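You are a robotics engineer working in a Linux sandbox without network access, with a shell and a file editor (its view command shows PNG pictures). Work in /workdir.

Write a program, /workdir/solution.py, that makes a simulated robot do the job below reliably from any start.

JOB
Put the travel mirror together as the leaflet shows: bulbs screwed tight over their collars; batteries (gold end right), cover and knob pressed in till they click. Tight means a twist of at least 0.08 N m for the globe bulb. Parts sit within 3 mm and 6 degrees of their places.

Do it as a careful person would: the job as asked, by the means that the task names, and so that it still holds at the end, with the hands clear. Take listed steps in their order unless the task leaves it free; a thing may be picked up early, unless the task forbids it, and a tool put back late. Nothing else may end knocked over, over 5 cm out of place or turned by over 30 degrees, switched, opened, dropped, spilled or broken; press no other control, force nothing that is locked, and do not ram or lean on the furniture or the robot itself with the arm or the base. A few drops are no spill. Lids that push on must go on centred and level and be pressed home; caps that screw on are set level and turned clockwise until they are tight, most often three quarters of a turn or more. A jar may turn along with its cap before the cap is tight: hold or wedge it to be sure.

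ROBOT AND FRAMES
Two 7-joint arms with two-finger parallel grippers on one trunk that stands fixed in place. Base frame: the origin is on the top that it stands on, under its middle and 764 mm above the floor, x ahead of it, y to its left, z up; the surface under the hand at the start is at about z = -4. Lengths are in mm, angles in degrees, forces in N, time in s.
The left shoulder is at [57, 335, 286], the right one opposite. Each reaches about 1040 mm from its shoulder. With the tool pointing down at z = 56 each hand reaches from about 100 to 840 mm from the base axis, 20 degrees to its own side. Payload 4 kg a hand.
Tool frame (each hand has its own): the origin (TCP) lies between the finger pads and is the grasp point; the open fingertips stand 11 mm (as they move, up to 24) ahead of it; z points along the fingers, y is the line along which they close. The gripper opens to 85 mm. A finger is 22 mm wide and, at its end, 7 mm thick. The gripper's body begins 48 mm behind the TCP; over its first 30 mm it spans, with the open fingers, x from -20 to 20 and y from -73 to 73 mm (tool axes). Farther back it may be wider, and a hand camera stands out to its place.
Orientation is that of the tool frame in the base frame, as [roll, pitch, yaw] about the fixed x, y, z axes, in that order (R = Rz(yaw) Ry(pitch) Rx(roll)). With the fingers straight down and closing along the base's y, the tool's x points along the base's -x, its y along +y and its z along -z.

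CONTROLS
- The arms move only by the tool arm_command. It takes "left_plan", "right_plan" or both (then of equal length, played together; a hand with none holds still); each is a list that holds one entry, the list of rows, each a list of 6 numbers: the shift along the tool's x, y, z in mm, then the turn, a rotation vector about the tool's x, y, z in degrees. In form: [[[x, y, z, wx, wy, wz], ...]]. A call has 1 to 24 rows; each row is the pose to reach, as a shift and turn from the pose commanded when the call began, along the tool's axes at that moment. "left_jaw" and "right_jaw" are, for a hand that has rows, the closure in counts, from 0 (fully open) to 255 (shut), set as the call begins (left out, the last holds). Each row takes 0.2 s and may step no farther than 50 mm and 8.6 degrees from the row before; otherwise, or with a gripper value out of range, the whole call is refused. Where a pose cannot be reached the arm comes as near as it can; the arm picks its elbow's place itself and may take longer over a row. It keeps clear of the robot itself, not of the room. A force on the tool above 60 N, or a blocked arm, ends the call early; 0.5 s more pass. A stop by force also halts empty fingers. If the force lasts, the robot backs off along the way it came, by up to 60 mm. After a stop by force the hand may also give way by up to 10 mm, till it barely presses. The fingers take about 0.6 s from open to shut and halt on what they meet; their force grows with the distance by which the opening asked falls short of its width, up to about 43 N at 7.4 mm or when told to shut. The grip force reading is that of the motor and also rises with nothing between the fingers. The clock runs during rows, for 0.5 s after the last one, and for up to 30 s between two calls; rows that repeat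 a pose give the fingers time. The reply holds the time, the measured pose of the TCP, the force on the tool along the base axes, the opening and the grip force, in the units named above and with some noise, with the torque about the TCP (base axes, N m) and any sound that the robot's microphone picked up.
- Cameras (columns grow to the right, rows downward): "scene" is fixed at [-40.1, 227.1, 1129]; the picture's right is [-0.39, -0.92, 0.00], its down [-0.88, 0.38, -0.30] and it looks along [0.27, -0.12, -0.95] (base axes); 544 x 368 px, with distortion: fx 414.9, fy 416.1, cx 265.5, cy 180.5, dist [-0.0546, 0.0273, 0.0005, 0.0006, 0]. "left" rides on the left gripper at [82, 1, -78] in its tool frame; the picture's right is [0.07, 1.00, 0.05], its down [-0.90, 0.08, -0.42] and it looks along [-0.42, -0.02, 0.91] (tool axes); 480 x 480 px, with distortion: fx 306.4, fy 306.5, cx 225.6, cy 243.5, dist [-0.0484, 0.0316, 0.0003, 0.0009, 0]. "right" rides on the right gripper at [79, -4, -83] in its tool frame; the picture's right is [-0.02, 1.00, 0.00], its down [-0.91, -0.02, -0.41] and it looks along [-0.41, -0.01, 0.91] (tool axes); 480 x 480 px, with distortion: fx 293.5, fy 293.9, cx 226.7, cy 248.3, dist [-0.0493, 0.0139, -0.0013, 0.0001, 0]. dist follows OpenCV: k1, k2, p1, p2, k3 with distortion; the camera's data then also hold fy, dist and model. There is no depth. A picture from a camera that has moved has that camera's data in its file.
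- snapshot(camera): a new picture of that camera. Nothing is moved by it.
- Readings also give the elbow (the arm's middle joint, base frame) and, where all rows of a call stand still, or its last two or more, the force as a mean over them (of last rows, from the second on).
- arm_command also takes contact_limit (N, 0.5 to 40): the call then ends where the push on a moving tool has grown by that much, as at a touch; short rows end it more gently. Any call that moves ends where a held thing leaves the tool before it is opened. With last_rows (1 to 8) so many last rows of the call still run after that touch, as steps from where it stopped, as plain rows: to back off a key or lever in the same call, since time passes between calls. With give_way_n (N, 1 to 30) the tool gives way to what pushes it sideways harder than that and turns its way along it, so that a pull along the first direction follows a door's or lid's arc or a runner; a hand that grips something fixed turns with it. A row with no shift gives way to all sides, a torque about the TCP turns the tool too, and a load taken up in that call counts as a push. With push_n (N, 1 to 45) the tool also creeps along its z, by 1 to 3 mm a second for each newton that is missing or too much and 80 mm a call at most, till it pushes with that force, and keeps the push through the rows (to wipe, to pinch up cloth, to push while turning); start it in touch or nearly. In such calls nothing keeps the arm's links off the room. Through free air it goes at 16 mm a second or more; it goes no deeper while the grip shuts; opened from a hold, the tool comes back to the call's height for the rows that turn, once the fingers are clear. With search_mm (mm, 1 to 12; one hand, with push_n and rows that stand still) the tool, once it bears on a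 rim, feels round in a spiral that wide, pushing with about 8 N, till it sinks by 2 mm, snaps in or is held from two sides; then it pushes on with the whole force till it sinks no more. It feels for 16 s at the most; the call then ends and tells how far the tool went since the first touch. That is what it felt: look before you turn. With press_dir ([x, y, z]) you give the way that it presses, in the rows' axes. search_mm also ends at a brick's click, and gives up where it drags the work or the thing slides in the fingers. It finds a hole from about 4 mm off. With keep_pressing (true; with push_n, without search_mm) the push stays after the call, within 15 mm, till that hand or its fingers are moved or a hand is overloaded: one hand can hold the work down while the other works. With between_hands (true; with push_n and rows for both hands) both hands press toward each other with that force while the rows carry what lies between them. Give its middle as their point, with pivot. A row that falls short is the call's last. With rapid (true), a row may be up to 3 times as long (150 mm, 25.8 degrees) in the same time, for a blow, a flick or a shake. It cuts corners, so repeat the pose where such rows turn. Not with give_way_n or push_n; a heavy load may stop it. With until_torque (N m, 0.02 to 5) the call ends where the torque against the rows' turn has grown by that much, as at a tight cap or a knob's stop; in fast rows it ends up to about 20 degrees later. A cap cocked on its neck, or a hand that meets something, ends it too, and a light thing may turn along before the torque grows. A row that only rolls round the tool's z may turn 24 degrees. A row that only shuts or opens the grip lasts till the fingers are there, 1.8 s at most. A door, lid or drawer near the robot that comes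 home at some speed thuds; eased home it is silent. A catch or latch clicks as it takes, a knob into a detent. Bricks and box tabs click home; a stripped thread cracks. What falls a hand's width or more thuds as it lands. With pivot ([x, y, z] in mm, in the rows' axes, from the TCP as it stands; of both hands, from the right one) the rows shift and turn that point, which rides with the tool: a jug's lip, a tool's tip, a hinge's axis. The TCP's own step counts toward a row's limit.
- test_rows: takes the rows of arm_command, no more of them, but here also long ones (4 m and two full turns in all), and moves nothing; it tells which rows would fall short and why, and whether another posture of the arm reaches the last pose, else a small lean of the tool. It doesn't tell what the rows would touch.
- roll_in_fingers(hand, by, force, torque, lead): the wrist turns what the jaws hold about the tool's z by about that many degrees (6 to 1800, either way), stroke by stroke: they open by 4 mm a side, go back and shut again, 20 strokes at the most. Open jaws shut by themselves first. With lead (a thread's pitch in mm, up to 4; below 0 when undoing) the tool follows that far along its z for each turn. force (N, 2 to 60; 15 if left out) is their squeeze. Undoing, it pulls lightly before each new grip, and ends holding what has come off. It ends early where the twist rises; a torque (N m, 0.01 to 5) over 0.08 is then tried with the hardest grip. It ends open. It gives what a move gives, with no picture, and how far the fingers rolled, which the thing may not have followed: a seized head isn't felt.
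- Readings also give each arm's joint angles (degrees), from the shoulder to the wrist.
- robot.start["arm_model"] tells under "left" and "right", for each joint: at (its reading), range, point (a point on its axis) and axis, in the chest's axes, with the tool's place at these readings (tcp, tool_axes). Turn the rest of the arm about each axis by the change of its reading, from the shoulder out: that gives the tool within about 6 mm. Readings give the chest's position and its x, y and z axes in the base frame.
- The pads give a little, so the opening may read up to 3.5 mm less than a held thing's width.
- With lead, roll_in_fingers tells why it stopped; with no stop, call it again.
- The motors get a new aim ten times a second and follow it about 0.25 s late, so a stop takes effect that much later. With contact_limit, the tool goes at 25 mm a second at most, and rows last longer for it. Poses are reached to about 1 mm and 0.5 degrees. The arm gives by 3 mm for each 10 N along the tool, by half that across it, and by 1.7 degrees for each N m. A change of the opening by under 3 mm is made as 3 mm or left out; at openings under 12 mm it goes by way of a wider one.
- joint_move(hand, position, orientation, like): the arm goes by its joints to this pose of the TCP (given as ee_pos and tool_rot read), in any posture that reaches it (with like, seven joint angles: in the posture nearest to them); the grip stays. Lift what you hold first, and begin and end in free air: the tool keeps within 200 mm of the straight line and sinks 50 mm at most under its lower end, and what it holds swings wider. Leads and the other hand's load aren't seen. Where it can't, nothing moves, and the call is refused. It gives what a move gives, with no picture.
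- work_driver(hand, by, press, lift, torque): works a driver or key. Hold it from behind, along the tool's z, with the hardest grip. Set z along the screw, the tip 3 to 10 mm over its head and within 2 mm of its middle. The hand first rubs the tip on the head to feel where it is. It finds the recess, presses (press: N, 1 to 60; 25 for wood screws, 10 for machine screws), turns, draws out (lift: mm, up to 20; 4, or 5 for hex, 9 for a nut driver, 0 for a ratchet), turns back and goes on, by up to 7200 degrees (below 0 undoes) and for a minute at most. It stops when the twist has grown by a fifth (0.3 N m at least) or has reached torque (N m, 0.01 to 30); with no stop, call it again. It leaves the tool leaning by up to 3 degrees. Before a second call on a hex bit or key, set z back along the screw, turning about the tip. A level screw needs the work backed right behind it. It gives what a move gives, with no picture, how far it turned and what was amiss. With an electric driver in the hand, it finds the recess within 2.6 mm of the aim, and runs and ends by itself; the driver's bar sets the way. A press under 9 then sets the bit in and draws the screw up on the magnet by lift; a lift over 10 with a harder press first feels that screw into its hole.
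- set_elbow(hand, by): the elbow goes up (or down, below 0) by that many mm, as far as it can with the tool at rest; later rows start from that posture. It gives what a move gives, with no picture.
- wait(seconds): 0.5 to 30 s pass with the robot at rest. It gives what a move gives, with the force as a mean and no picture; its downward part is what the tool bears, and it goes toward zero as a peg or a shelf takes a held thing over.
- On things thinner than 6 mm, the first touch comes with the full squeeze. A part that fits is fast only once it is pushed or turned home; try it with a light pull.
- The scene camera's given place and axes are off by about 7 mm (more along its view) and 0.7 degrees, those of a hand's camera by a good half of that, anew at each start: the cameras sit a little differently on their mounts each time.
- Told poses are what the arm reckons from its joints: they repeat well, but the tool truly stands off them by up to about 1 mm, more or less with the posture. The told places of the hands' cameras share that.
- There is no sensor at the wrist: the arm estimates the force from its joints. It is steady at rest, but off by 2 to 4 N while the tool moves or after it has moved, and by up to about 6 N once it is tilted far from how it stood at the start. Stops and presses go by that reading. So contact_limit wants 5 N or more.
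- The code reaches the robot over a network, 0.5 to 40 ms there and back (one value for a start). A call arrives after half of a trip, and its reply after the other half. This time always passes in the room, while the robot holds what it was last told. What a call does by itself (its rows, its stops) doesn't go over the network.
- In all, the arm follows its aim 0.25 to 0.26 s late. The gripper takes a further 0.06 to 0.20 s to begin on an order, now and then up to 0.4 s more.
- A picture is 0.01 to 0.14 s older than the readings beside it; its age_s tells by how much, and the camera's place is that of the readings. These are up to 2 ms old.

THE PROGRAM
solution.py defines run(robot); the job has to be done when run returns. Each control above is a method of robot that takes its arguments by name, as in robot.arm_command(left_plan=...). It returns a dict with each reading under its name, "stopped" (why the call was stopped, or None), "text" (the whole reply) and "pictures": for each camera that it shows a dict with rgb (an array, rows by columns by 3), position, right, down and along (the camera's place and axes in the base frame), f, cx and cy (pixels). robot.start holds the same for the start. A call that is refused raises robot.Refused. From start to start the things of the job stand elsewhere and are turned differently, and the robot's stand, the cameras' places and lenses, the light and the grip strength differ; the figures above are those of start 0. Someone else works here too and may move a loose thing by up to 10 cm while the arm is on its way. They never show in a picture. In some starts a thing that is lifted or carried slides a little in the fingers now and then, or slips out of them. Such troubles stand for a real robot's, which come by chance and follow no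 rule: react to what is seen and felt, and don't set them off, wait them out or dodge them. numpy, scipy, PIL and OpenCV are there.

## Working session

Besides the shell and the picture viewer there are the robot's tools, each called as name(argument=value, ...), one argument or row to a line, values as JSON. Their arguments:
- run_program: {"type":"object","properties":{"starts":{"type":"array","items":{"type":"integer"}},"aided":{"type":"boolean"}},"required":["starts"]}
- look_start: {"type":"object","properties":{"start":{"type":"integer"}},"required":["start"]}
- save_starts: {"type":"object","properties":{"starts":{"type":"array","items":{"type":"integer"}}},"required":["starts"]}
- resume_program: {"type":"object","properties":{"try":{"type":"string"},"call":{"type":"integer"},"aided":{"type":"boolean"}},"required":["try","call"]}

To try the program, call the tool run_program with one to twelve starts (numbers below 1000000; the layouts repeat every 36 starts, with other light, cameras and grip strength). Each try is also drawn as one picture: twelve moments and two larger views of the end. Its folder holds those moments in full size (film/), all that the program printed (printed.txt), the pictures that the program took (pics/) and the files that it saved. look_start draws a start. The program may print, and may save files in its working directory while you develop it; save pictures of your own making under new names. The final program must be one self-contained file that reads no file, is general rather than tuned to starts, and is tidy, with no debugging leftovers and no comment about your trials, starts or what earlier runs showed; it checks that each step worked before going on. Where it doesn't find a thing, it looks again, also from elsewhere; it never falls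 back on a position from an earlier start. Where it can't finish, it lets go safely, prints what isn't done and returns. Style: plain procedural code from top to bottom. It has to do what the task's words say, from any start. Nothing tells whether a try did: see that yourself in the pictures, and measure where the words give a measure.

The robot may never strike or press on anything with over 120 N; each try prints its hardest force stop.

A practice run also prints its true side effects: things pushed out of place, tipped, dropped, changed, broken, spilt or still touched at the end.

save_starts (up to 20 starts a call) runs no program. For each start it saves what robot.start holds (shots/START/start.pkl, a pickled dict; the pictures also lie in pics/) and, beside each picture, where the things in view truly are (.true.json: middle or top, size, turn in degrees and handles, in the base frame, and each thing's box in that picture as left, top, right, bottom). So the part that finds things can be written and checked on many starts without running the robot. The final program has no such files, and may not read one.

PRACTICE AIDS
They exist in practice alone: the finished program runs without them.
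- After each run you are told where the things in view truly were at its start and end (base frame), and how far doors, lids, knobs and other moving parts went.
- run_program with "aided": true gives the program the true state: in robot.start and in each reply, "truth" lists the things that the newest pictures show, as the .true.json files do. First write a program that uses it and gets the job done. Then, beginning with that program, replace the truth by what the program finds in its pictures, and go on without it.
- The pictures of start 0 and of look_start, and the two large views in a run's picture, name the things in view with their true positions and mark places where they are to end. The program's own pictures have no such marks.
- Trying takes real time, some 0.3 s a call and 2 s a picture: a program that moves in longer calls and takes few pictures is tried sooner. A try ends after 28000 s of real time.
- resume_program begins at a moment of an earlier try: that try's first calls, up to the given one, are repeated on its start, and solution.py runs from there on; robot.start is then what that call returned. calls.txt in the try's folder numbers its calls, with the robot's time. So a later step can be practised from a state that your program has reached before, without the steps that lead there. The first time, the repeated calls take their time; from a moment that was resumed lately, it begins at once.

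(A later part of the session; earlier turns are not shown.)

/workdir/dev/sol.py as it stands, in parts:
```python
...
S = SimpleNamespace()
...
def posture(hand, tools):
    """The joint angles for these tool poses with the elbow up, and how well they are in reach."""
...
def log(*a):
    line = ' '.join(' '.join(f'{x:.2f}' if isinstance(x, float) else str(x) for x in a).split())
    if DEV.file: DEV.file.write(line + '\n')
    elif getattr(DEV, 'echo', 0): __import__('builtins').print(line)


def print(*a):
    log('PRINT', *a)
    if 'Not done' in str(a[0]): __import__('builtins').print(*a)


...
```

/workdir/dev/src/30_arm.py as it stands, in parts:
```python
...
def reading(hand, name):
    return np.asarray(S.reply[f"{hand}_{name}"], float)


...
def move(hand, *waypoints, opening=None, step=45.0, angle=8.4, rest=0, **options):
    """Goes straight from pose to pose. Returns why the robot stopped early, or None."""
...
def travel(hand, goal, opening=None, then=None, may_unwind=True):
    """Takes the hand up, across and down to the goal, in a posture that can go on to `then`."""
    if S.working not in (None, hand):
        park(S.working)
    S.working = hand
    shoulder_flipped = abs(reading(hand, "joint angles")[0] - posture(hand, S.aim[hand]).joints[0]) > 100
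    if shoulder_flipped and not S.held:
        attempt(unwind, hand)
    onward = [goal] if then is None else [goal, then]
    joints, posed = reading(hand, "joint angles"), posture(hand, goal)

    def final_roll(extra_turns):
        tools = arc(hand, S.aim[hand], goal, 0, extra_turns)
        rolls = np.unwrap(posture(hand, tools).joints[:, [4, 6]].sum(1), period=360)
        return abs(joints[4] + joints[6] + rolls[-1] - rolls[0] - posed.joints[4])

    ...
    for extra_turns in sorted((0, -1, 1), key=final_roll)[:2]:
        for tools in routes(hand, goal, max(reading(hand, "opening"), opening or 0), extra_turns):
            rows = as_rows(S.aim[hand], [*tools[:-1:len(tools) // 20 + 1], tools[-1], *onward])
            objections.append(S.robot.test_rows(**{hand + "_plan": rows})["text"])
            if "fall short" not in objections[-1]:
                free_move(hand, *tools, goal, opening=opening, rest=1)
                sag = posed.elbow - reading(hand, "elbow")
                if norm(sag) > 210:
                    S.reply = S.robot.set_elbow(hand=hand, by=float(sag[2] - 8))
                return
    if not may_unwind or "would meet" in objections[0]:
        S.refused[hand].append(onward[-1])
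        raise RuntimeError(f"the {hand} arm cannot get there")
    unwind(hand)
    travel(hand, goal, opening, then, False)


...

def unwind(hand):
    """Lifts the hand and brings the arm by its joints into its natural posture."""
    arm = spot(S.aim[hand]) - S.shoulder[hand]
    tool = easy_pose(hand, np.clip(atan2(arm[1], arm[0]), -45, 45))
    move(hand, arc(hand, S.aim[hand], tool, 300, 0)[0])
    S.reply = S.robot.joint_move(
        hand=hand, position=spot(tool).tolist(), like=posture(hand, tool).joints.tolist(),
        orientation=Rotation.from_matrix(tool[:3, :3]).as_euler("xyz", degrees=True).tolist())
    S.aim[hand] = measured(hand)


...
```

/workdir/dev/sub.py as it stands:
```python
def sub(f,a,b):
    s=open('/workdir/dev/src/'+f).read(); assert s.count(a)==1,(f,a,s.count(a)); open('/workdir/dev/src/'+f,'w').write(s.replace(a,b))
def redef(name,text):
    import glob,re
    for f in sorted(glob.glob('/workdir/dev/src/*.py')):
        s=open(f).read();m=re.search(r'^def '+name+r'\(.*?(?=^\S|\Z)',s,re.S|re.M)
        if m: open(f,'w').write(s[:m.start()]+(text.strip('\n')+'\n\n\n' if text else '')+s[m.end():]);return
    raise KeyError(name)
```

```bash
cd /workdir; sed -n '/^def calibrate/,/^def measure_mirror/p' dev/src/50_mirror.py; cat runs/033_start282/printed.txt | cut -c1-220 | head -70; wc -l runs/033_start282/calls.txt; grep -n "joint_move\|set_elbow" runs/033_start282/calls.txt | head -50 | cut -c1-200
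```

```text
def calibrate(hand, pictures):
    """Fits the mirror's pose and scale together with how the camera sits on the hand."""
    pads = [(np.array([[-11, y, -20], [-11, y, 11], [8, y, 11]]), -1, True) for y in (-42.65, 42.65)]

    def eye(values):
        return S.eye[hand] @ nudge(values)

    def mirror(values):
        return S.mirror @ shift(values[6:9]) @ turn(Z, values[9])

    def mirror_view(k, picture):
        def placing(values):
            arm_error, size = shift(values[11 + 3 * k:14 + 3 * k]), np.diag([*[S.scale + values[10]] * 3, 1])
            return inv(picture.told @ eye(values)) @ arm_error @ mirror(values) @ size
        return picture, mirror_shape(False), placing

    def pad_views(offset):
        wholes = [with_mask(picture, np.ones_like(picture.clear)) for picture in pictures]
        return [(whole, pads, lambda values: inv(S.mount[hand] @ eye(values) @ offset)) for whole in wholes]

    def pad_share(offset):
        return fit(pad_views(offset), [1, 1, 0.02, 0.01, 0.01, 0.01], (5, 3, 2))[1].sum()

    views = [mirror_view(k, picture) for k, picture in enumerate(pictures)]
    spreads = np.r_[[4] * 3, [0.5] * 3, [10] * 3, 3, 0.04, [0.3] * 3 * len(pictures)]
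    values, shares = fit(views, spreads, (14, 11, 9, 7, 5, 3))
    log("calibrate", hand, values[:11], values[-1], shares)  #dev
    if np.median(shares) < 0.6:
        return False
    S.eye[hand], S.mirror, S.scale = eye(values), mirror(values), S.scale + values[10]
    # Seen from above, a higher camera looks like a lower mirror: the finger pads tell them apart.
    offset = max(shift(np.outer(np.arange(-16, 17, 2), [0, -0.17, 1])), key=pad_share)
    S.eye[hand], S.mirror = S.eye[hand] @ offset, raised(S.mirror, -offset[2, 3])
    values, shares = fit(views + pad_views(np.eye(4)), spreads, (6, 4, 3, 2, 2))
    log("calibrate", hand, float(offset[2, 3]), values[:11], values[-1], shares)  #dev
    S.eye[hand], S.mirror, S.scale = eye(values), mirror(values), S.scale + values[10]
    S.kit = S.tray = S.mirror
    log("mirror", spot(S.mirror), float(atan2(S.mirror[1, 0], S.mirror[0, 0])), float(S.scale * 320))  #dev
    return shares[:len(views)].min() > 0.75 and np.median(shares[len(views):]) > 0.4


def settle_on_mirror(picture, guess, height_spread):
    """The mirror's pose near a rough guess, and the share of its outline that the picture confirms."""
    def mirror(values):
        return guess @ shift(values[:3]) @ turn(Z, values[3])

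    view = picture, mirror_shape(True), lambda values: inv(viewpoint(picture)) @ scaled(mirror(values))
    values, shares = fit([view], [10, 10, height_spread, 3], (12, 9, 6, 4, 3))
    log("settle", values, shares)  #dev
    return mirror(values), shares[0]


def match_mirror(picture, middle, half, heights):
    """The best fit of the mirror within that far of the middle, and at these heights above it."""
    guesses = [guess for height in heights for guess in mirror_guesses(picture, middle + height * Z, half)[:3]]
    fits = [settle_on_mirror(picture, guess, np.ptp(heights) / 6 + 0.3) for guess in guesses]
    return max(fits, key=lambda result: result[1])


def set_mirror(pose):
    S.mirror = pose
    for part in S.parts:
        if part.seat:
            part.pose = raised(on_mirror(*part.seat), part.proud)


def follow_mirror(picture, seat):
    """Refines the mirror's pose near a seat. False if the picture doesn't show it where expected."""
    picture = without(picture, [part for part in S.parts if part.seat and part.kind in ON_TOP])
    to_camera, start, pivot = inv(viewpoint(picture)), S.mirror, shift(S.scale * np.array(seat))

    def mirror(values):
        return start @ pivot @ shift(values[:3]) @ turn(Z, values[3]) @ inv(pivot)

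    rough, fine = (True, [2, 2, 0.3, 0.5], (9, 6, 4, 3)), (False, [0.5, 0.5, 0.15, 0.1], (3, 2, 2))
    for with_frame, spreads, reaches in (rough, fine):
        view = picture, mirror_shape(with_frame), lambda values: to_camera @ scaled(mirror(values))
        values, shares = fit([view], spreads, reaches)
        log("  follow", values, shares)  #dev
        if with_frame and shares[0] < 0.5:
            return False
        start = mirror(values)
    set_mirror(start)
    return True


def find_mirror_again():
    picture = look_at(spot(S.mirror), 380, S.working)
    pose, share = settle_on_mirror(picture, S.mirror, 0.3)
    if share < 0.7:
        pose, share = match_mirror(picture, spot(S.mirror), 300, [0])
    if share < 0.5:
        raise RuntimeError("the mirror is not where it was")
    set_mirror(pose)


def follow_tray(picture):
    """Refines the tray's pose from the holes that the picture shows."""
    shape = [(circle(7.5, TRAY_LEVEL, hole), -1, False) for hole in TRAY_HOLES]
    to_camera, pivot = inv(viewpoint(picture)), shift(S.scale * np.r_[np.mean(TRAY_HOLES, 0), 0])

    def tray(values):
        return S.tray @ pivot @ shift(values[:3]) @ turn(Z, values[3]) @ inv(pivot)

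    view = without(picture, loose("bulb")), shape, lambda values: to_camera @ scaled(tray(values))
    values, shares = fit([view], [2, 2, 0.1, 1], (8, 5, 3, 2))
    log("  tray", values, shares)  #dev
    if shares[0] > 0.6:
        S.tray = tray(values)


def map_space(pictures):
    """Maps the tall things beside the mat: space that the pictures show as dark, or far off and unseen."""
    cell = 12
    axes = [np.arange(low, high, cell) for low, high in ((-300, 1100), (-1100, 1100), (0, 420))]
    cells = np.stack(np.meshgrid(*axes, indexing="ij"), -1).astype(float)
    possible = likely = cells[..., 2] < 280
    if S.kit is not None:
        x, y, z = np.moveaxis(apply(inv(scaled(S.kit)), cells), -1, 0)
        possible, likely = (abs(x) > 350) & (y > MAT[2]) & (z < 235), abs(x) > (520 if pictures else 0)
    for picture in pictures:
        points, colours, seen = ground_view(picture, 0)
        table = np.median(colours[seen & (inside(MAT, S.kit, points) > -90)].max(1))
        dark = picture.clear * (picture.rgb.max(2) < 0.66 * table)
        for operation, size in ((cv2.MORPH_CLOSE, 15), (cv2.MORPH_OPEN, 7)):
            dark = cv2.morphologyEx(dark, operation, np.ones((size, size), np.uint8))
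        _, labels, stats, _ = cv2.connectedComponentsWithStats(dark)
        light = ((labels == 0) | (stats[labels, cv2.CC_STAT_AREA] < 2000)).astype(np.uint8)
        local = apply(inv(viewpoint(picture)), cells[possible])
        pixels = through_lens(picture, local)
        margin = sample(cv2.distanceTransform(light, cv2.DIST_L2, 5), pixels) * local[:, 2] / picture.focal[0]
        likely[possible] |= is_clear(picture, pixels)
        possible[possible] = (margin < cell / 2) | ~is_clear(picture, pixels)
    bodies = label(possible & likely)[0]
    log("bodies", np.sort(np.bincount(bodies.ravel()))[::-1][1:7])  #dev
    taken = (bodies > 0) & (np.bincount(bodies.ravel())[bodies] > 500)
    room = cell * (distance_transform_edt(~taken) - distance_transform_edt(taken) + taken)
    S.unknown = RegularGridInterpolator(axes, room, bounds_error=False, fill_value=100)


def find_mirror(x, y):
    """Looks down on that place from high above, and then straight at what seems to be the mirror."""
    middle = np.array([x, y, TABLE_HEIGHT - S.scale * TABLE_LEVEL])
    for span, half in ((490, 420), (430, 150)):
        picture = look_at(middle, span)
        pose, share = match_mirror(picture, middle, half, [-30, 0, 30])
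        sight = spot(pose - viewpoint(picture))
        size = 1 + (middle[2] - pose[2, 3]) / sight[2]  # a smaller mirror looks like a lower one
        middle = spot(viewpoint(picture)) + size * sight
    rim = project(picture, apply(scaled(pose), rectangle(*FRAME, 0)))
    if share < 0.6 or is_clear(picture, rim).mean() < 0.7:
        raise RuntimeError("the mirror is not there")
    S.scale *= size
    S.kit = S.tray = S.mirror = shift(middle - spot(pose)) @ pose


def measure_mirror():
Trouble: the battery is no longer where it was
Trouble: the battery is no longer where it was
Trouble: the collar is no longer where it was
Trouble: the part slipped out of the fingers
Trouble: the collar is not where it was seen
Trouble: the bulb is not where it was seen
Trouble: the left arm stopped: out of reach
Trouble: the bulb does not get tight
Trouble: the left arm stopped: out of reach
Trouble: the left arm stopped: out of reach
Trouble: the bulb does not get tight
Trouble: the left arm stopped: out of reach
Trouble: the bulb does not get tight
Trouble: the bulb is not where it was seen
Trouble: it found no way there; nothing moved
Trouble: it found no way there; nothing moved
Trouble: it found no way there; nothing moved
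Trouble: it found no way there; nothing moved
Trouble: it found no way there; nothing moved
Trouble: it found no way there; nothing moved
Trouble: it found no way there; nothing moved
Trouble: it found no way there; nothing moved
Trouble: it found no way there; nothing moved
Trouble: it found no way there; nothing moved
Trouble: 515.0563342613722 is not a number from -400 to 400
Trouble: it found no way there; nothing moved
Trouble: it found no way there; nothing moved
Trouble: it found no way there; nothing moved
Trouble: it found no way there; nothing moved
Trouble: it found no way there; nothing moved
Trouble: 497.90156640319424 is not a number from -400 to 400
Trouble: it found no way there; nothing moved
Trouble: it found no way there; nothing moved
Trouble: it found no way there; nothing moved
Trouble: it found no way there; nothing moved
Trouble: it found no way there; nothing moved
Trouble: 524.7354041475228 is not a number from -400 to 400
Trouble: it found no way there; nothing moved
Trouble: it found no way there; nothing moved
Trouble: it found no way there; nothing moved
Trouble: it found no way there; nothing moved
Trouble: it found no way there; nothing moved
Trouble: 516.3400758123263 is not a number from -400 to 400
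Trouble: it found no way there; nothing moved
Trouble: it found no way there; nothing moved
Trouble: it found no way there; nothing moved
Trouble: it found no way there; nothing moved
Trouble: it found no way there; nothing moved
Trouble: it found no way there; nothing moved
Trouble: it found no way there; nothing moved
Trouble: it found no way there; nothing moved
Trouble: it found no way there; nothing moved
Trouble: it found no way there; nothing moved
Trouble: it found no way there; nothing moved
Trouble: it found no way there; nothing moved
Trouble: it found no way there; nothing moved
Trouble: it found no way there; nothing moved
Trouble: it found no way there; nothing moved
Trouble: the bulb does not get tight
1861 runs/033_start282/calls.txt
210:210 328.9 s set_elbow
633:633 990.1 s set_elbow
788:788 1285.6 s set_elbow
792:792 1291.3 s set_elbow
817:817 1333.3 s set_elbow
825:825 1345.4 s set_elbow
833:833 1361.2 s set_elbow
841:841 1371.0 s set_elbow
972:972 1620.1 s set_elbow
976:976 1627.1 s set_elbow
1120:1120 1893.6 s set_elbow
1144:1144 1929.1 s set_elbow
1174:1174 1968.1 s set_elbow
1178:1178 1976.8 s set_elbow
1234:1234 2021.8 s set_elbow
1239:1239 2034.6 s set_elbow
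1297:1297 2079.2 s set_elbow
1302:1302 2091.8 s set_elbow
1360:1360 2137.7 s set_elbow
1365:1365 2149.7 s set_elbow
1417:1417 2190.2 s set_elbow
1428:1428 2210.7 s set_elbow
1480:1480 2250.7 s set_elbow
1491:1491 2271.4 s set_elbow
1540:1540 2308.1 s set_elbow
1551:1551 2327.3 s set_elbow
1562:1562 2347.7 s set_elbow
1612:1612 2386.7 s set_elbow
1623:1623 2407.5 s set_elbow
1673:1673 2446.9 s set_elbow
1684:1684 2467.3 s set_elbow
1712:1712 2509.7 s set_elbow
1721:1721 2519.2 s set_elbow
1725:1725 2524.4 s set_elbow
1729:1729 2528.5 s set_elbow
1861:1861 2755.6 s set_elbow
```

resume_program(
  try="033_start282",
  call=1302,
)

```text
start 282: the program ran to its end; ended at 2103 s after 6 calls; force stops 1, the hardest at 76 N; side effects: none; picture: runs/037_start282/film.png
truly, at the start (base frame, mm): travel mirror middle [348.0, 199.0, 24.0], turned -90.0 degrees; chrome collar middle [358.0, -244.0, 5.0], turned 162.0 degrees; chrome collar middle [309.0, -77.0, 14.0], turned -90.0 degrees; chrome collar middle [269.0, -201.0, 14.0], turned 76.0 degrees; chrome collar middle [60.0, 81.0, 5.0], turned -34.0 degrees; chrome collar middle [244.0, -77.0, 14.0], turned -90.0 degrees; chrome collar middle [99.0, -89.0, 5.0], turned 142.0 degrees; globe bulb middle [449.0, 383.0, 26.0], turned -126.0 degrees; globe bulb middle [507.0, 525.0, 25.0], turned 165.0 degrees; globe bulb middle [443.0, 603.0, 25.0], turned 58.0 degrees; globe bulb middle [393.0, 501.0, 36.0], turned -90.0 degrees; globe bulb middle [345.0, 383.0, 25.0], turned 75.0 degrees; globe bulb middle [322.0, 554.0, 25.0], turned -112.0 degrees; battery middle [389.0, -13.0, 13.0], turned 0.0 degrees; battery middle [389.0, -60.0, 13.0], turned 180.0 degrees; battery middle [389.0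, -107.0, 13.0], turned 180.0 degrees
truly, at the end (base frame, mm): travel mirror middle [345.0, 200.0, 24.0], turned -91.0 degrees; chrome collar middle [436.0, 80.0, 35.0], turned 119.0 degrees; chrome collar middle [307.0, 82.0, 35.0], turned -1.0 degrees; chrome collar middle [372.0, 82.0, 35.0], turned 171.0 degrees; globe bulb middle [374.0, 319.0, 55.0], turned -126.0 degrees; globe bulb middle [310.0, 320.0, 55.0], turned -133.0 degrees; globe bulb middle [372.0, 81.0, 55.0], turned -55.0 degrees; globe bulb middle [439.0, 318.0, 55.0], turned 146.0 degrees; globe bulb middle [385.0, -108.0, 24.0], turned 24.0 degrees; globe bulb middle [466.0, -15.0, 22.0], turned 81.0 degrees; battery cover middle [244.0, 228.0, 36.0], turned 89.0 degrees; dimmer knob middle [242.0, 80.0, 35.0], turned -59.0 degrees; leaflet middle [663.0, 210.0, 130.0], turned -94.0 degrees; dragon t-shirt middle [107.0, -553.0, 39.0], its own corners (two of the hem, then the upper outer ends) [[-28.0, -508.0, -1.0], [108.0, -535.0, -1.0], [21.0, -629.0, 1.0], [38.0, -474.0, -1.0]], the middle of its top edge [246.0, -563.0, 7.0], 13% lying open; travel mirror work board middle [358.0, 199.0, 11.0], turned -90.0 degrees
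truly, parts that move: laptop lid turns from 0 (shut) to 125 (open) degrees: 110.1 at the start, 110.1 to 110.1 on the way, 110.1 at the end; lint roller's sticky roll turns from 0 (shut) to 360 (open) degrees: -0 at the start, -0 to -0 on the way, -0 at the end
```

```bash
cd /workdir; sed -n 770,850p runs/033_start282/calls.txt | awk '{printf "%s:%s ", $1, $4}'; echo; sed -n 1100,1200p runs/033_start282/calls.txt | awk '{printf "%s:%s ", $1, $4}'; echo; cat dev/src/20_world.py | sed -n '/^def posture/,$p'
```

```text
770:arm_command 771:arm_command 772:arm_command 773:arm_command 774:arm_command 775:arm_command 776:arm_command 777:arm_command 778:arm_command 779:arm_command 780:arm_command 781:arm_command 782:arm_command 783:arm_command 784:snapshot 785:test_rows 786:arm_command 787:arm_command 788:set_elbow 789:snapshot 790:test_rows 791:arm_command 792:set_elbow 793:snapshot 794:test_rows 795:arm_command 796:snapshot 797:arm_command 798:arm_command 799:arm_command 800:test_rows 801:arm_command 802:snapshot 803:arm_command 804:arm_command 805:arm_command 806:arm_command 807:test_rows 808:test_rows 809:test_rows 810:test_rows 811:arm_command 812:arm_command 813:snapshot 814:test_rows 815:arm_command 816:arm_command 817:set_elbow 818:snapshot 819:test_rows 820:test_rows 821:test_rows 822:test_rows 823:arm_command 824:arm_command 825:set_elbow 826:snapshot 827:arm_command 828:arm_command 829:arm_command 830:test_rows 831:arm_command 832:arm_command 833:set_elbow 834:snapshot 835:arm_command 836:arm_command 837:arm_command 838:arm_command 839:test_rows 840:arm_command 841:set_elbow 842:snapshot 843:test_rows 844:arm_command 845:snapshot 846:arm_command 847:arm_command 848:arm_command 849:test_rows 850:test_rows 
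1100:arm_command 1101:arm_command 1102:arm_command 1103:arm_command 1104:arm_command 1105:arm_command 1106:arm_command 1107:arm_command 1108:arm_command 1109:arm_command 1110:arm_command 1111:arm_command 1112:arm_command 1113:arm_command 1114:arm_command 1115:arm_command 1116:snapshot 1117:test_rows 1118:arm_command 1119:arm_command 1120:set_elbow 1121:snapshot 1122:test_rows 1123:test_rows 1124:test_rows 1125:test_rows 1126:arm_command 1127:arm_command 1128:snapshot 1129:test_rows 1130:test_rows 1131:test_rows 1132:test_rows 1133:arm_command 1134:arm_command 1135:snapshot 1136:arm_command 1137:arm_command 1138:arm_command 1139:test_rows 1140:arm_command 1141:arm_command 1142:arm_command 1143:arm_command 1144:set_elbow 1145:snapshot 1146:arm_command 1147:arm_command 1148:arm_command 1149:arm_command 1150:arm_command 1151:arm_command 1152:arm_command 1153:arm_command 1154:arm_command 1155:arm_command 1156:arm_command 1157:arm_command 1158:test_rows 1159:arm_command 1160:snapshot 1161:test_rows 1162:test_rows 1163:test_rows 1164:test_rows 1165:arm_command 1166:arm_command 1167:snapshot 1168:test_rows 1169:arm_command 1170:snapshot 1171:test_rows 1172:arm_command 1173:arm_command 1174:set_elbow 1175:snapshot 1176:test_rows 1177:arm_command 1178:set_elbow 1179:snapshot 1180:arm_command 1181:arm_command 1182:arm_command 1183:test_rows 1184:test_rows 1185:test_rows 1186:test_rows 1187:test_rows 1188:test_rows 1189:arm_command 1190:arm_command 1191:test_rows 1192:test_rows 1193:test_rows 1194:test_rows 1195:test_rows 1196:test_rows 1197:arm_command 1198:arm_command 1199:test_rows 1200:test_rows 
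def posture(hand, tools):
    """The joint angles for these tool poses with the elbow up, and how well they are in reach."""
    along = tools[..., :3, 2]
    wrist = spot(tools) - WRIST_TO_TCP * along
    arm = wrist - S.shoulder[hand]
    span, bearing, ahead = norm(arm, axis=-1), atan2(arm[..., 1], arm[..., 0]), unit(arm * (X + Y))
    j2 = acos(arm[..., 2] / span) - acos((UPPER_ARM ** 2 + span ** 2 - FOREARM ** 2) / (2 * UPPER_ARM * span))
    j4 = 180 - acos((UPPER_ARM ** 2 + FOREARM ** 2 - span ** 2) / (2 * UPPER_ARM * FOREARM))
    lean = np.radians(j2)[..., None]
    elbow = S.shoulder[hand] + UPPER_ARM * (np.sin(lean) * ahead + np.cos(lean) * Z)
    forearm, across = unit(wrist - elbow), np.cross(Z, ahead)
    hinge = unit(np.cross(forearm, along))
    j5 = atan2(dot(np.cross(across, hinge), forearm), dot(across, hinge))
    j6 = acos(dot(forearm, along))
    j7 = atan2(-dot(hinge, tools[..., :3, 0]), -dot(hinge, tools[..., :3, 1]))
    sign = OUTWARD[hand]
    joints = np.stack([-sign * bearing, j2, 0 * j2, j4, sign * j5, j6, sign * j7], -1)
    spare = np.min([span - 248, 729 - span, 2 * (108 - j6), 2 * (88 + sign * bearing),
                    2 * (165 - sign * bearing)], axis=0)
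    return SimpleNamespace(joints=joints, spare=spare, elbow=elbow, wrist=wrist)


def wrist_roll(hand, tools):
    return posture(hand, tools).joints[..., 6]


def robot_balls(hand, tools, opening):
    """The middles and radii of balls that cover the hand and arm at each tool pose."""
    balls, arm = hand_balls(opening), posture(hand, tools)
    links = [arm.elbow + share * (end - arm.elbow)
             for end in (arm.wrist, S.shoulder[hand]) for share in (0.1, 0.35, 0.6)]
    middles = np.concatenate([apply(tools, balls[:, :3]), np.stack(links, -2)], -2)
    return middles, np.r_[balls[:, 3], np.full(len(links), 62.0)]


def pose_cost(hand, tools, opening, skip=None):
    """How awkward each tool pose is; infinite where it is out of reach or would touch something."""
    arm = posture(hand, tools)
    roll = abs(arm.joints[:, 6])
    cost = np.maximum(1 - arm.spare / 60, 0) * 3 + np.maximum(roll - 115, 0) / 15
    cost += (arm.joints[:, 4] / 60) ** 2 + np.maximum(15 - arm.joints[:, 5], 0) / 3
    cost += np.clip(3 - arm.joints[:, 1] / 4, 0, 3)
    from_other_shoulder = 0.9 * arm.wrist + 0.1 * arm.elbow - S.shoulder[hand] * [1, -1, 1]
    cost += np.interp(norm(from_other_shoulder, axis=1), [140, 190], [14, 0])
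    possible = (arm.spare > 0) & (roll < 158) & (tools[:, 2, 2] < -0.2)
    for refused in S.refused[hand]:
        cost += np.interp(pose_gap(tools, refused), [0, 90], [36, 0])
    cost[~possible] = np.inf
    if possible.any():
        middles, radii = robot_balls(hand, tools[possible], opening)
        room = (distance(middles, obstacles(skip)) - radii).min(1)
        doubt = (S.unknown(middles) - radii).min(1)
        above = (middles[..., 2] - radii - ground_level(middles)).min(1)
        crowding = np.maximum(8 - room, 0) / 2 + np.interp(doubt, [-200, -10, 5, 25], [150, 40, 6, 0])
        needed = -2 if skip and skip.failures > 2 else 0.5
        cost[possible] += np.where(np.minimum(room, above) > needed, crowding, np.inf)
    return cost
```

```bash
cd /workdir; cat runs/037_start282/log.txt | cut -c1-300; cat runs/037_start282/printed.txt | head; cat runs/037_start282/calls.txt | tail -8; ls runs/037_start282 runs/033_start282 | head -40
```

```text
joints [ 25.4 55.5 17.5 83.7 129.5 -89.6 -73.1] [377.1 186.1 522.2] [401.9 27.1 106.2] 65.2
bodies [128142 75600]
#1 t2085 arm l plan=5 p [401.6, 27.4, 300.5] F [-1 2 -3] Tz 0.45 op 64.8/0 j [ 26 40 19 75 132 -107 -91] stops so far: 3, the hardest at 76 N
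#2 t2098 joi l posi=[389.2, 38.4, 345.0],like=[41.5, 17.6, 0.0, 78.3, 0.0, 84.1, -0.0],orie=[180.0, 0.0, -41.5] p [389.4, 38.3, 345.4] F [-2 0 -2] Tz 0.14 op 64.8/0 j [41 18 0 78 0 84 0] stops so far: 3, the hardest at 76 N
#3 t2099 set l by=400 p [389.4, 38.4, 345.5] F [-2 0 -2] Tz 0.15 op 64.8/0 j [41 18 0 78 0 84 0] left hand out of reach, approached as far as the arm can: row 1 stops so far: 3, the hardest at 76 N
elbow [159.1 251.1 687.1] [154.55 245.76 687.03]
#4 t2099 set l by=400 p [389.4, 38.4, 345.5] F [-2 0 -2] Tz 0.15 op 64.8/0 j [41 18 0 78 0 84 0] left hand out of reach, approached as far as the arm can: row 1 stops so far: 3, the hardest at 76 N
elbow [158.9 250. 686.9] [154.55 245.76 687.03]
#5 t2100 set l by=400 p [389.4, 38.4, 345.5] F [-2 0 -2] Tz 0.15 op 64.8/0 j [41 18 0 78 0 84 0] left hand out of reach, approached as far as the arm can: row 1 stops so far: 3, the hardest at 76 N
elbow [158.9 250. 686.9] [154.55 245.76 687.03]
440 345 0
#6 t2103 joi l posi=[499.9, 330.2, 345.0],like=[-0.0, 17.6, 0.0, 78.3, 0.0, 84.1, -0.0],orie=[180.0, 0.0, 0.0] p [499.9, 330.8, 345.3] F [ 0 -2 -1] Tz 0.13 op 64.8/0 j [ 0 18 1 78 0 84 1] stops so far: 3, the hardest at 76 N
1301 2081.9 s arm_command
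1302 2083.2 s set_elbow
1303 2085.0 s arm_command
1304 2097.8 s joint_move
1305 2098.6 s set_elbow
1306 2099.4 s set_elbow
1307 2100.2 s set_elbow
1308 2102.8 s joint_move
runs/033_start282:
calls.txt
film
film.png
pics
printed.txt
solution.py

runs/037_start282:
calls.txt
film
film.png
log.txt
printed.txt
rec.pkl
solution.py
```

```bash
cd /workdir; cat > /tmp/a.py <<'E'
import glob,re,collections
import numpy as np
for f in sorted(glob.glob('runs/0[23]*_start*/log.txt')):
    if int(f[5:8])<24 or int(f[5:8])>34: continue
    seq={'l':[], 'r':[]}
    for line in open(f):
        m=re.match(r'#(\d+) t\d+ (\w+) ([lr]) .* j \[([^\]]*)\]',line)
        if m:
            j=[int(x) for x in m.group(4).split()]
            seq[m.group(3)].append((int(m.group(1)),m.group(2),j))
    out=[]
    for h in seq:
        run=[]
        for n,c,j in seq[h]+[(0,'',[0]*5+[1,0])]:
            if j[5]<0: run.append((n,j[4],j[5]))
            elif run:
                if max(abs(r[1]) for r in run)>55 or min(r[2] for r in run)<-25:
                    out.append(f"{h}{run[0][0]}x{len(run)} first{run[0][1:]} last{run[-1][1:]} min{min(r[2] for r in run)} next {c}")
                run=[]
    if out: print(f[5:-8], '; '.join(out))
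E
python3 /tmp/a.py | cut -c1-260
```

```text
025_start34 l625x2 first(58, -27) last(-17, -15) min-27 next arm
026_start222 l491x317 first(32, -42) last(-149, -91) min-112 next 
028_start240 l1102x1 first(-62, -10) last(-62, -10) min-10 next arm
028_start244 l267x1 first(-59, -8) last(-59, -8) min-8 next arm
029_start253 r846x4 first(-59, -4) last(-53, -9) min-12 next arm
```

```bash
cd /workdir/dev; cat > /tmp/e.py <<'E'
from sub import *
sub('30_arm.py','''    shoulder_flipped = abs(reading(hand, "joint angles")[0] - posture(hand, S.aim[hand]).joints[0]) > 100
    if shoulder_flipped and not S.held:
''','''    if is_wound_up(hand) and not S.held:
''')
sub('30_arm.py','by=float(sag[2] - 8))','by=float(min(sag[2] - 8, 400)))')
sub('30_arm.py','''def unwind(hand):
''','''def is_wound_up(hand):
    """Whether the shoulder or the wrist has flipped over, which leaves the arm little room to move."""
    joints = reading(hand, "joint angles")
    return abs(joints[0] - posture(hand, S.aim[hand]).joints[0]) > 100 or joints[5] < 0 and abs(joints[4]) > 80


def unwind(hand):
''')
sub('50_mirror.py','np.median(shares[len(views):]) > 0.4','np.median(shares[len(views):]) > 0.25')
E
PYTHONPATH=. python3 /tmp/e.py; sed -n '/^def measure_mirror/,$p' src/50_mirror.py; cat off.py; cat src/15_kinds.py | sed -n '/^KINDS/,$p' | head -80
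```

```text
def measure_mirror():
    """Lets each hand look at the mirror from several sides, and sets all cameras right by it."""
    results = []
    for hand in sorted(HANDS, key=lambda hand: hand != S.working):
        for span in (300, 350, 270):
            shots = []
            for roll in (-100, 100, 0):
                earlier = [shot.told for shot in shots]
                shots.append(look_at(spot(on_mirror(0, -10, 0)), span, hand, roll, earlier))
            if all(shot.camera == hand for shot in shots) and calibrate(hand, shots):
                break
        else:
            raise RuntimeError(f"the {hand} camera does not show the mirror clearly")
        results.append((S.mirror[2, 3], S.scale))
    height, S.scale = np.mean(results, axis=0)
    S.kit = S.tray = S.mirror = raised(S.mirror, height - S.mirror[2, 3])
    scene = S.overview
    view = scene, mirror_shape(True), lambda values: inv(scene.told @ nudge(values)) @ scaled(S.mirror)
    S.eye["scene"] = nudge(fit([view], [7, 7, 10, 0.7, 0.7, 0.7], (12, 9, 6, 4, 3, 2))[0])


def survey():
    """Looks over each half of the mat: from high up for tall things, then closer for the parts."""
    def look_over(pictures, side, places, span):
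        for x, y in places:
            attempt(lambda: pictures.append(look_at(spot(on_kit(side * x, y, MAT_LEVEL)), span)))
        map_space(high + low)

    high, low = [], []
    for side in sorted((-1, 1), key=lambda side: norm(spot(on_kit(side, 0, 0)) - S.shoulder[S.working])):
        look_over(high, side, [(470, -70), (540, 90), (470, 260)], 460)
        look_over(low, side, [(390, 120), (390, -180), (130, -215), (130, 130)], 340)
    dump("survey", pictures=high + low, space=S.unknown)  #dev
    for picture in low:
        scan(picture)


import sys,glob,json,os; sys.path.insert(0,'/workdir/dev')
import sol
from sol import *
from mont import mont
from builtins import print
def records(d):
    out={};f=open(f'/workdir/runs/{d}/rec.pkl','rb');files=sorted([x for x in glob.glob(f'/workdir/runs/{d}/pics/*.png') if '/000_' not in x],key=lambda x:int(os.path.basename(x).split('_')[0]))
    while True:
        try: r=pickle.load(f)
        except Exception: return out
        if len(out)<len(files): out[r[0]]=(*r,files[len(out)][:-4])
def pic(d,rec,restore=True):
    n,cam,state,truth,b=rec
    keep=dict(vars(S))
    shot=json.load(open(b+'.json'));shot['rgb']=cv2.imread(b+'.png')[...,::-1].copy()
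    vars(S).update(copy.deepcopy(state));S.robot=SimpleNamespace(snapshot=lambda camera:{'pictures':{cam:shot}})
    if not callable(getattr(S,'unknown',0)): space(d)
    if not hasattr(S,"refused"): S.refused={h:[] for h in HANDS}
    for q in S.parts: vars(q).setdefault("grips",[])
    p=photograph(cam);p.raw=shot['rgb'];p.truth=truth;p.number=n
    if not restore: vars(S).update(keep)
    return p
def draw(p,items,c=None,half=None,sc=1,mask=False):
    im=np.ascontiguousarray(p.raw[...,::-1])
    if mask: im[p.clear==0,0]=200
    if c is None: c=np.array(im.shape[1::-1])/2;half=c
    half=np.ones(2)*half
    im=cv2.warpAffine(im,np.array([[sc,0,sc*(half[0]-c[0])],[0,sc,sc*(half[1]-c[1])]],float),(int(2*half[0]*sc),int(2*half[1]*sc)),flags=cv2.INTER_CUBIC)
    for it in items:
        shape,pose=it[:2];pl=inv(viewpoint(p))@scaled(pose)
        for q in through_lens(p,apply(pl,outline(p,shape,pl)[0])):
            u,v=np.round((q-c+half)*sc).astype(int)
            if 0<=u<im.shape[1] and 0<=v<im.shape[0]: im[v:v+1+(sc>1.5),u:u+1+(sc>1.5)]=it[2] if len(it)>2 else (0,255,0)
    return im
CAL=pickle.load(open('/workdir/dev/cal.pkl','rb'))
NAME={'battery':'battery','cover':'battery cover','knob':'dimmer knob','collar':'chrome collar','bulb':'globe bulb'}
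SURVEYS=['013_start25']+[os.path.basename(d) for d in sorted(glob.glob('/workdir/runs/014*'))]
def survey_pics(d):
    R=records(d);st=pickle.load(open(f'/workdir/runs/{d}/st_survey.pkl','rb'))
    ps=[pic(d,R[n]) for _,n in st['pictures']];vars(S).update(st)
    for h in HANDS: S.eye[h],S.mirror,S.scale=CAL[d,h]
    S.kit=S.tray=S.mirror;T=[]
    for r in R.values():
        for t in r[3] or []:
            if not any(t['name']==u['name'] and norm(np.subtract(t['centre'],u['centre']))<5 for u in T): T.append(t)
    return ps,T
def centre(kind,pose): return spot(pose)-(8*S.scale*pose[:3,2] if kind=='bulb' else 0)
def nearest(T,kind,pose):
    c=[t for t in T if t['name']==NAME[kind]]
    return min(c,key=lambda t:norm(centre(kind,pose)-t['centre'])) if c else dict(centre=[9999]*3,tilt=0,yaw=0)
def crop(p,kind,pose,size=96,txt='',ol=True):
    h=(34 if kind!='cover' else 130)*p.focal[0]/norm(spot(pose-viewpoint(p)))
    im=draw(p,[(KINDS[kind].shape,pose)] if ol else [],project(p,centre(kind,pose)[None])[0],h,size/2/h+1e-6)
    cv2.putText(im,txt,(1,9),0,.33,(0,255,255));return im
def oldpic(f,hand,op=85.3):
    r=pickle.load(open(f,'rb'));shot=list(r['pictures'].values())[0] if 'pictures' in r else r
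    S.robot=SimpleNamespace(snapshot=lambda camera:{'pictures':{hand:shot}});S.reply[hand+'_opening']=op
    p=photograph(hand);p.raw=shot['rgb'];return p
def wire(p,things,im=None,col=(0,255,0)):
    im=np.ascontiguousarray(p.raw[...,::-1]) if im is None else im
    for frame,half,r in things:
        if half[0]==0 and half[1]==0:
            L=[circle(r,z,count=24) for z in np.linspace(-half[2],half[2],int(half[2]/40)+2)];L=[np.r_[l,l[:1]] for l in L]
        else:
            c=box(-half[0]-r,half[0]+r,-half[1]-r,half[1]+r,-half[2],half[2]);L=[np.linspace(c[a],c[b],12) for a in range(8) for b in range(a) if bin(a^b).count('1')==1]
        for l in L:
            q=apply(inv(viewpoint(p))@frame,l);ok=q[:,2]>np.hypot(q[:,0],q[:,1])/1.3
            if ok.sum()>1: cv2.polylines(im,[through_lens(p,q[ok]).round().astype(np.int32)],False,col,1)
    return im
def at(d,n):
    d=d if '_' in str(d) else os.environ.get('RUN','017')+f'_start{d}'
    p=pic(d,records(d)[n]);space(d);return p
def space(d):
    f=f'/workdir/runs/{d}/st_survey.pkl'
    S.unknown=(os.path.exists(f) and pickle.load(open(f,'rb')).get('space')) or (lambda p:100+0*p[...,0])
def near(kind,x,y): return min([p for p in S.parts if p.kind==kind],key=lambda q:norm(spot(q.pose)[:2]-[x,y]))
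def why(hand,tools,opening,skip):
    arm=posture(hand,tools);m,r=robot_balls(hand,tools,opening)
    out=[]
    ob=obstacles(skip)
    D=np.array([(distance(m,[o])-r).min(1) for o in ob])
    for i in range(len(tools)):
        out.append(f"sp{arm.spare[i]:.0f} j7 {arm.joints[i,6]:.0f} room {D[:,i].min():.1f}@{D[:,i].argmin()} above {(m[i,:,2]-r-ground_level(m[i])).min():.1f} doubt {(S.unknown(m[i])-r).min():.0f}")
    return out
KINDS = {
    "battery": SimpleNamespace(
        width=14.0, least_share=0.45, seats=[(*cradle, 7.0) for cradle in CRADLES],
        shape=[(lathe([(6.9, -24.5), (6.9, 24.4)])[:, ::-1], 0, True)],
        steps=[(7, -25, 25)], balls=[(x, 0, 0, 8) for x in (-20, 0, 20)]),
    "cover": SimpleNamespace(
        width=28.6, least_share=0.85, seats=[(-28, -106, 9.7)],
        shape=[(rectangle(*COVER, 9.7), 0, False), (rectangle(*COVER, -9.7)[::-1], 0, False)],
        steps=[], balls=[(x, 0, 0, 16) for x in range(-110, 111, 20)]),
    "knob": SimpleNamespace(
        width=25.0, least_share=0.75, seats=[(*SHAFT, 8.3)],
        shape=[(lathe([(12.5, -8.3), (12.5, 8.6)]), 0, True), (circle(12.3, 8.6), 0, False)],
        steps=[(12.5, -8.3, 8.3)], balls=[(0, 0, 0, 14)]),
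    "collar": SimpleNamespace(
        width=34.0, least_share=0.72, seats=[(*socket, 8.0) for socket in SOCKETS],
        shape=[(lathe([(16.6, -8), (16.6, 8)]), 0, True), (circle(16.6, 8), 0, False),
               (circle(11, 8), 0, False)],
        steps=[(17, -8, 8)], balls=[(0, 0, 0, 17)]),
    "bulb": SimpleNamespace(
        width=40.0, least_share=0.62, seats=[(*socket, 37.2) for socket in SOCKETS],
        shape=[(lathe(GLOBE), 1, True), (lathe([(12.5, -22), (12.5, -15.6)]), 1, True),
               (lathe([(3, -36), (5.8, -33), (5.8, -22)]), 0, True)],
        steps=[(20, -10, 10), (17, -16, 16), (12.5, -22, 20), (6, -36, -22)],
        balls=[(0, 0, 0, 20), (0, 0, -28, 9)]),
}


def scaled(pose):
    return pose @ np.diag([S.scale, S.scale, S.scale, 1])


def surface(kind, poses):
    """Points that span a part at these poses."""
    return apply(scaled(poses), np.concatenate([points for points, _, _ in KINDS[kind].shape]))


def over_ground(kind, poses):
    points = surface(kind, poses)
    return (points[..., 2] - ground_level(points)).min(-1)
```

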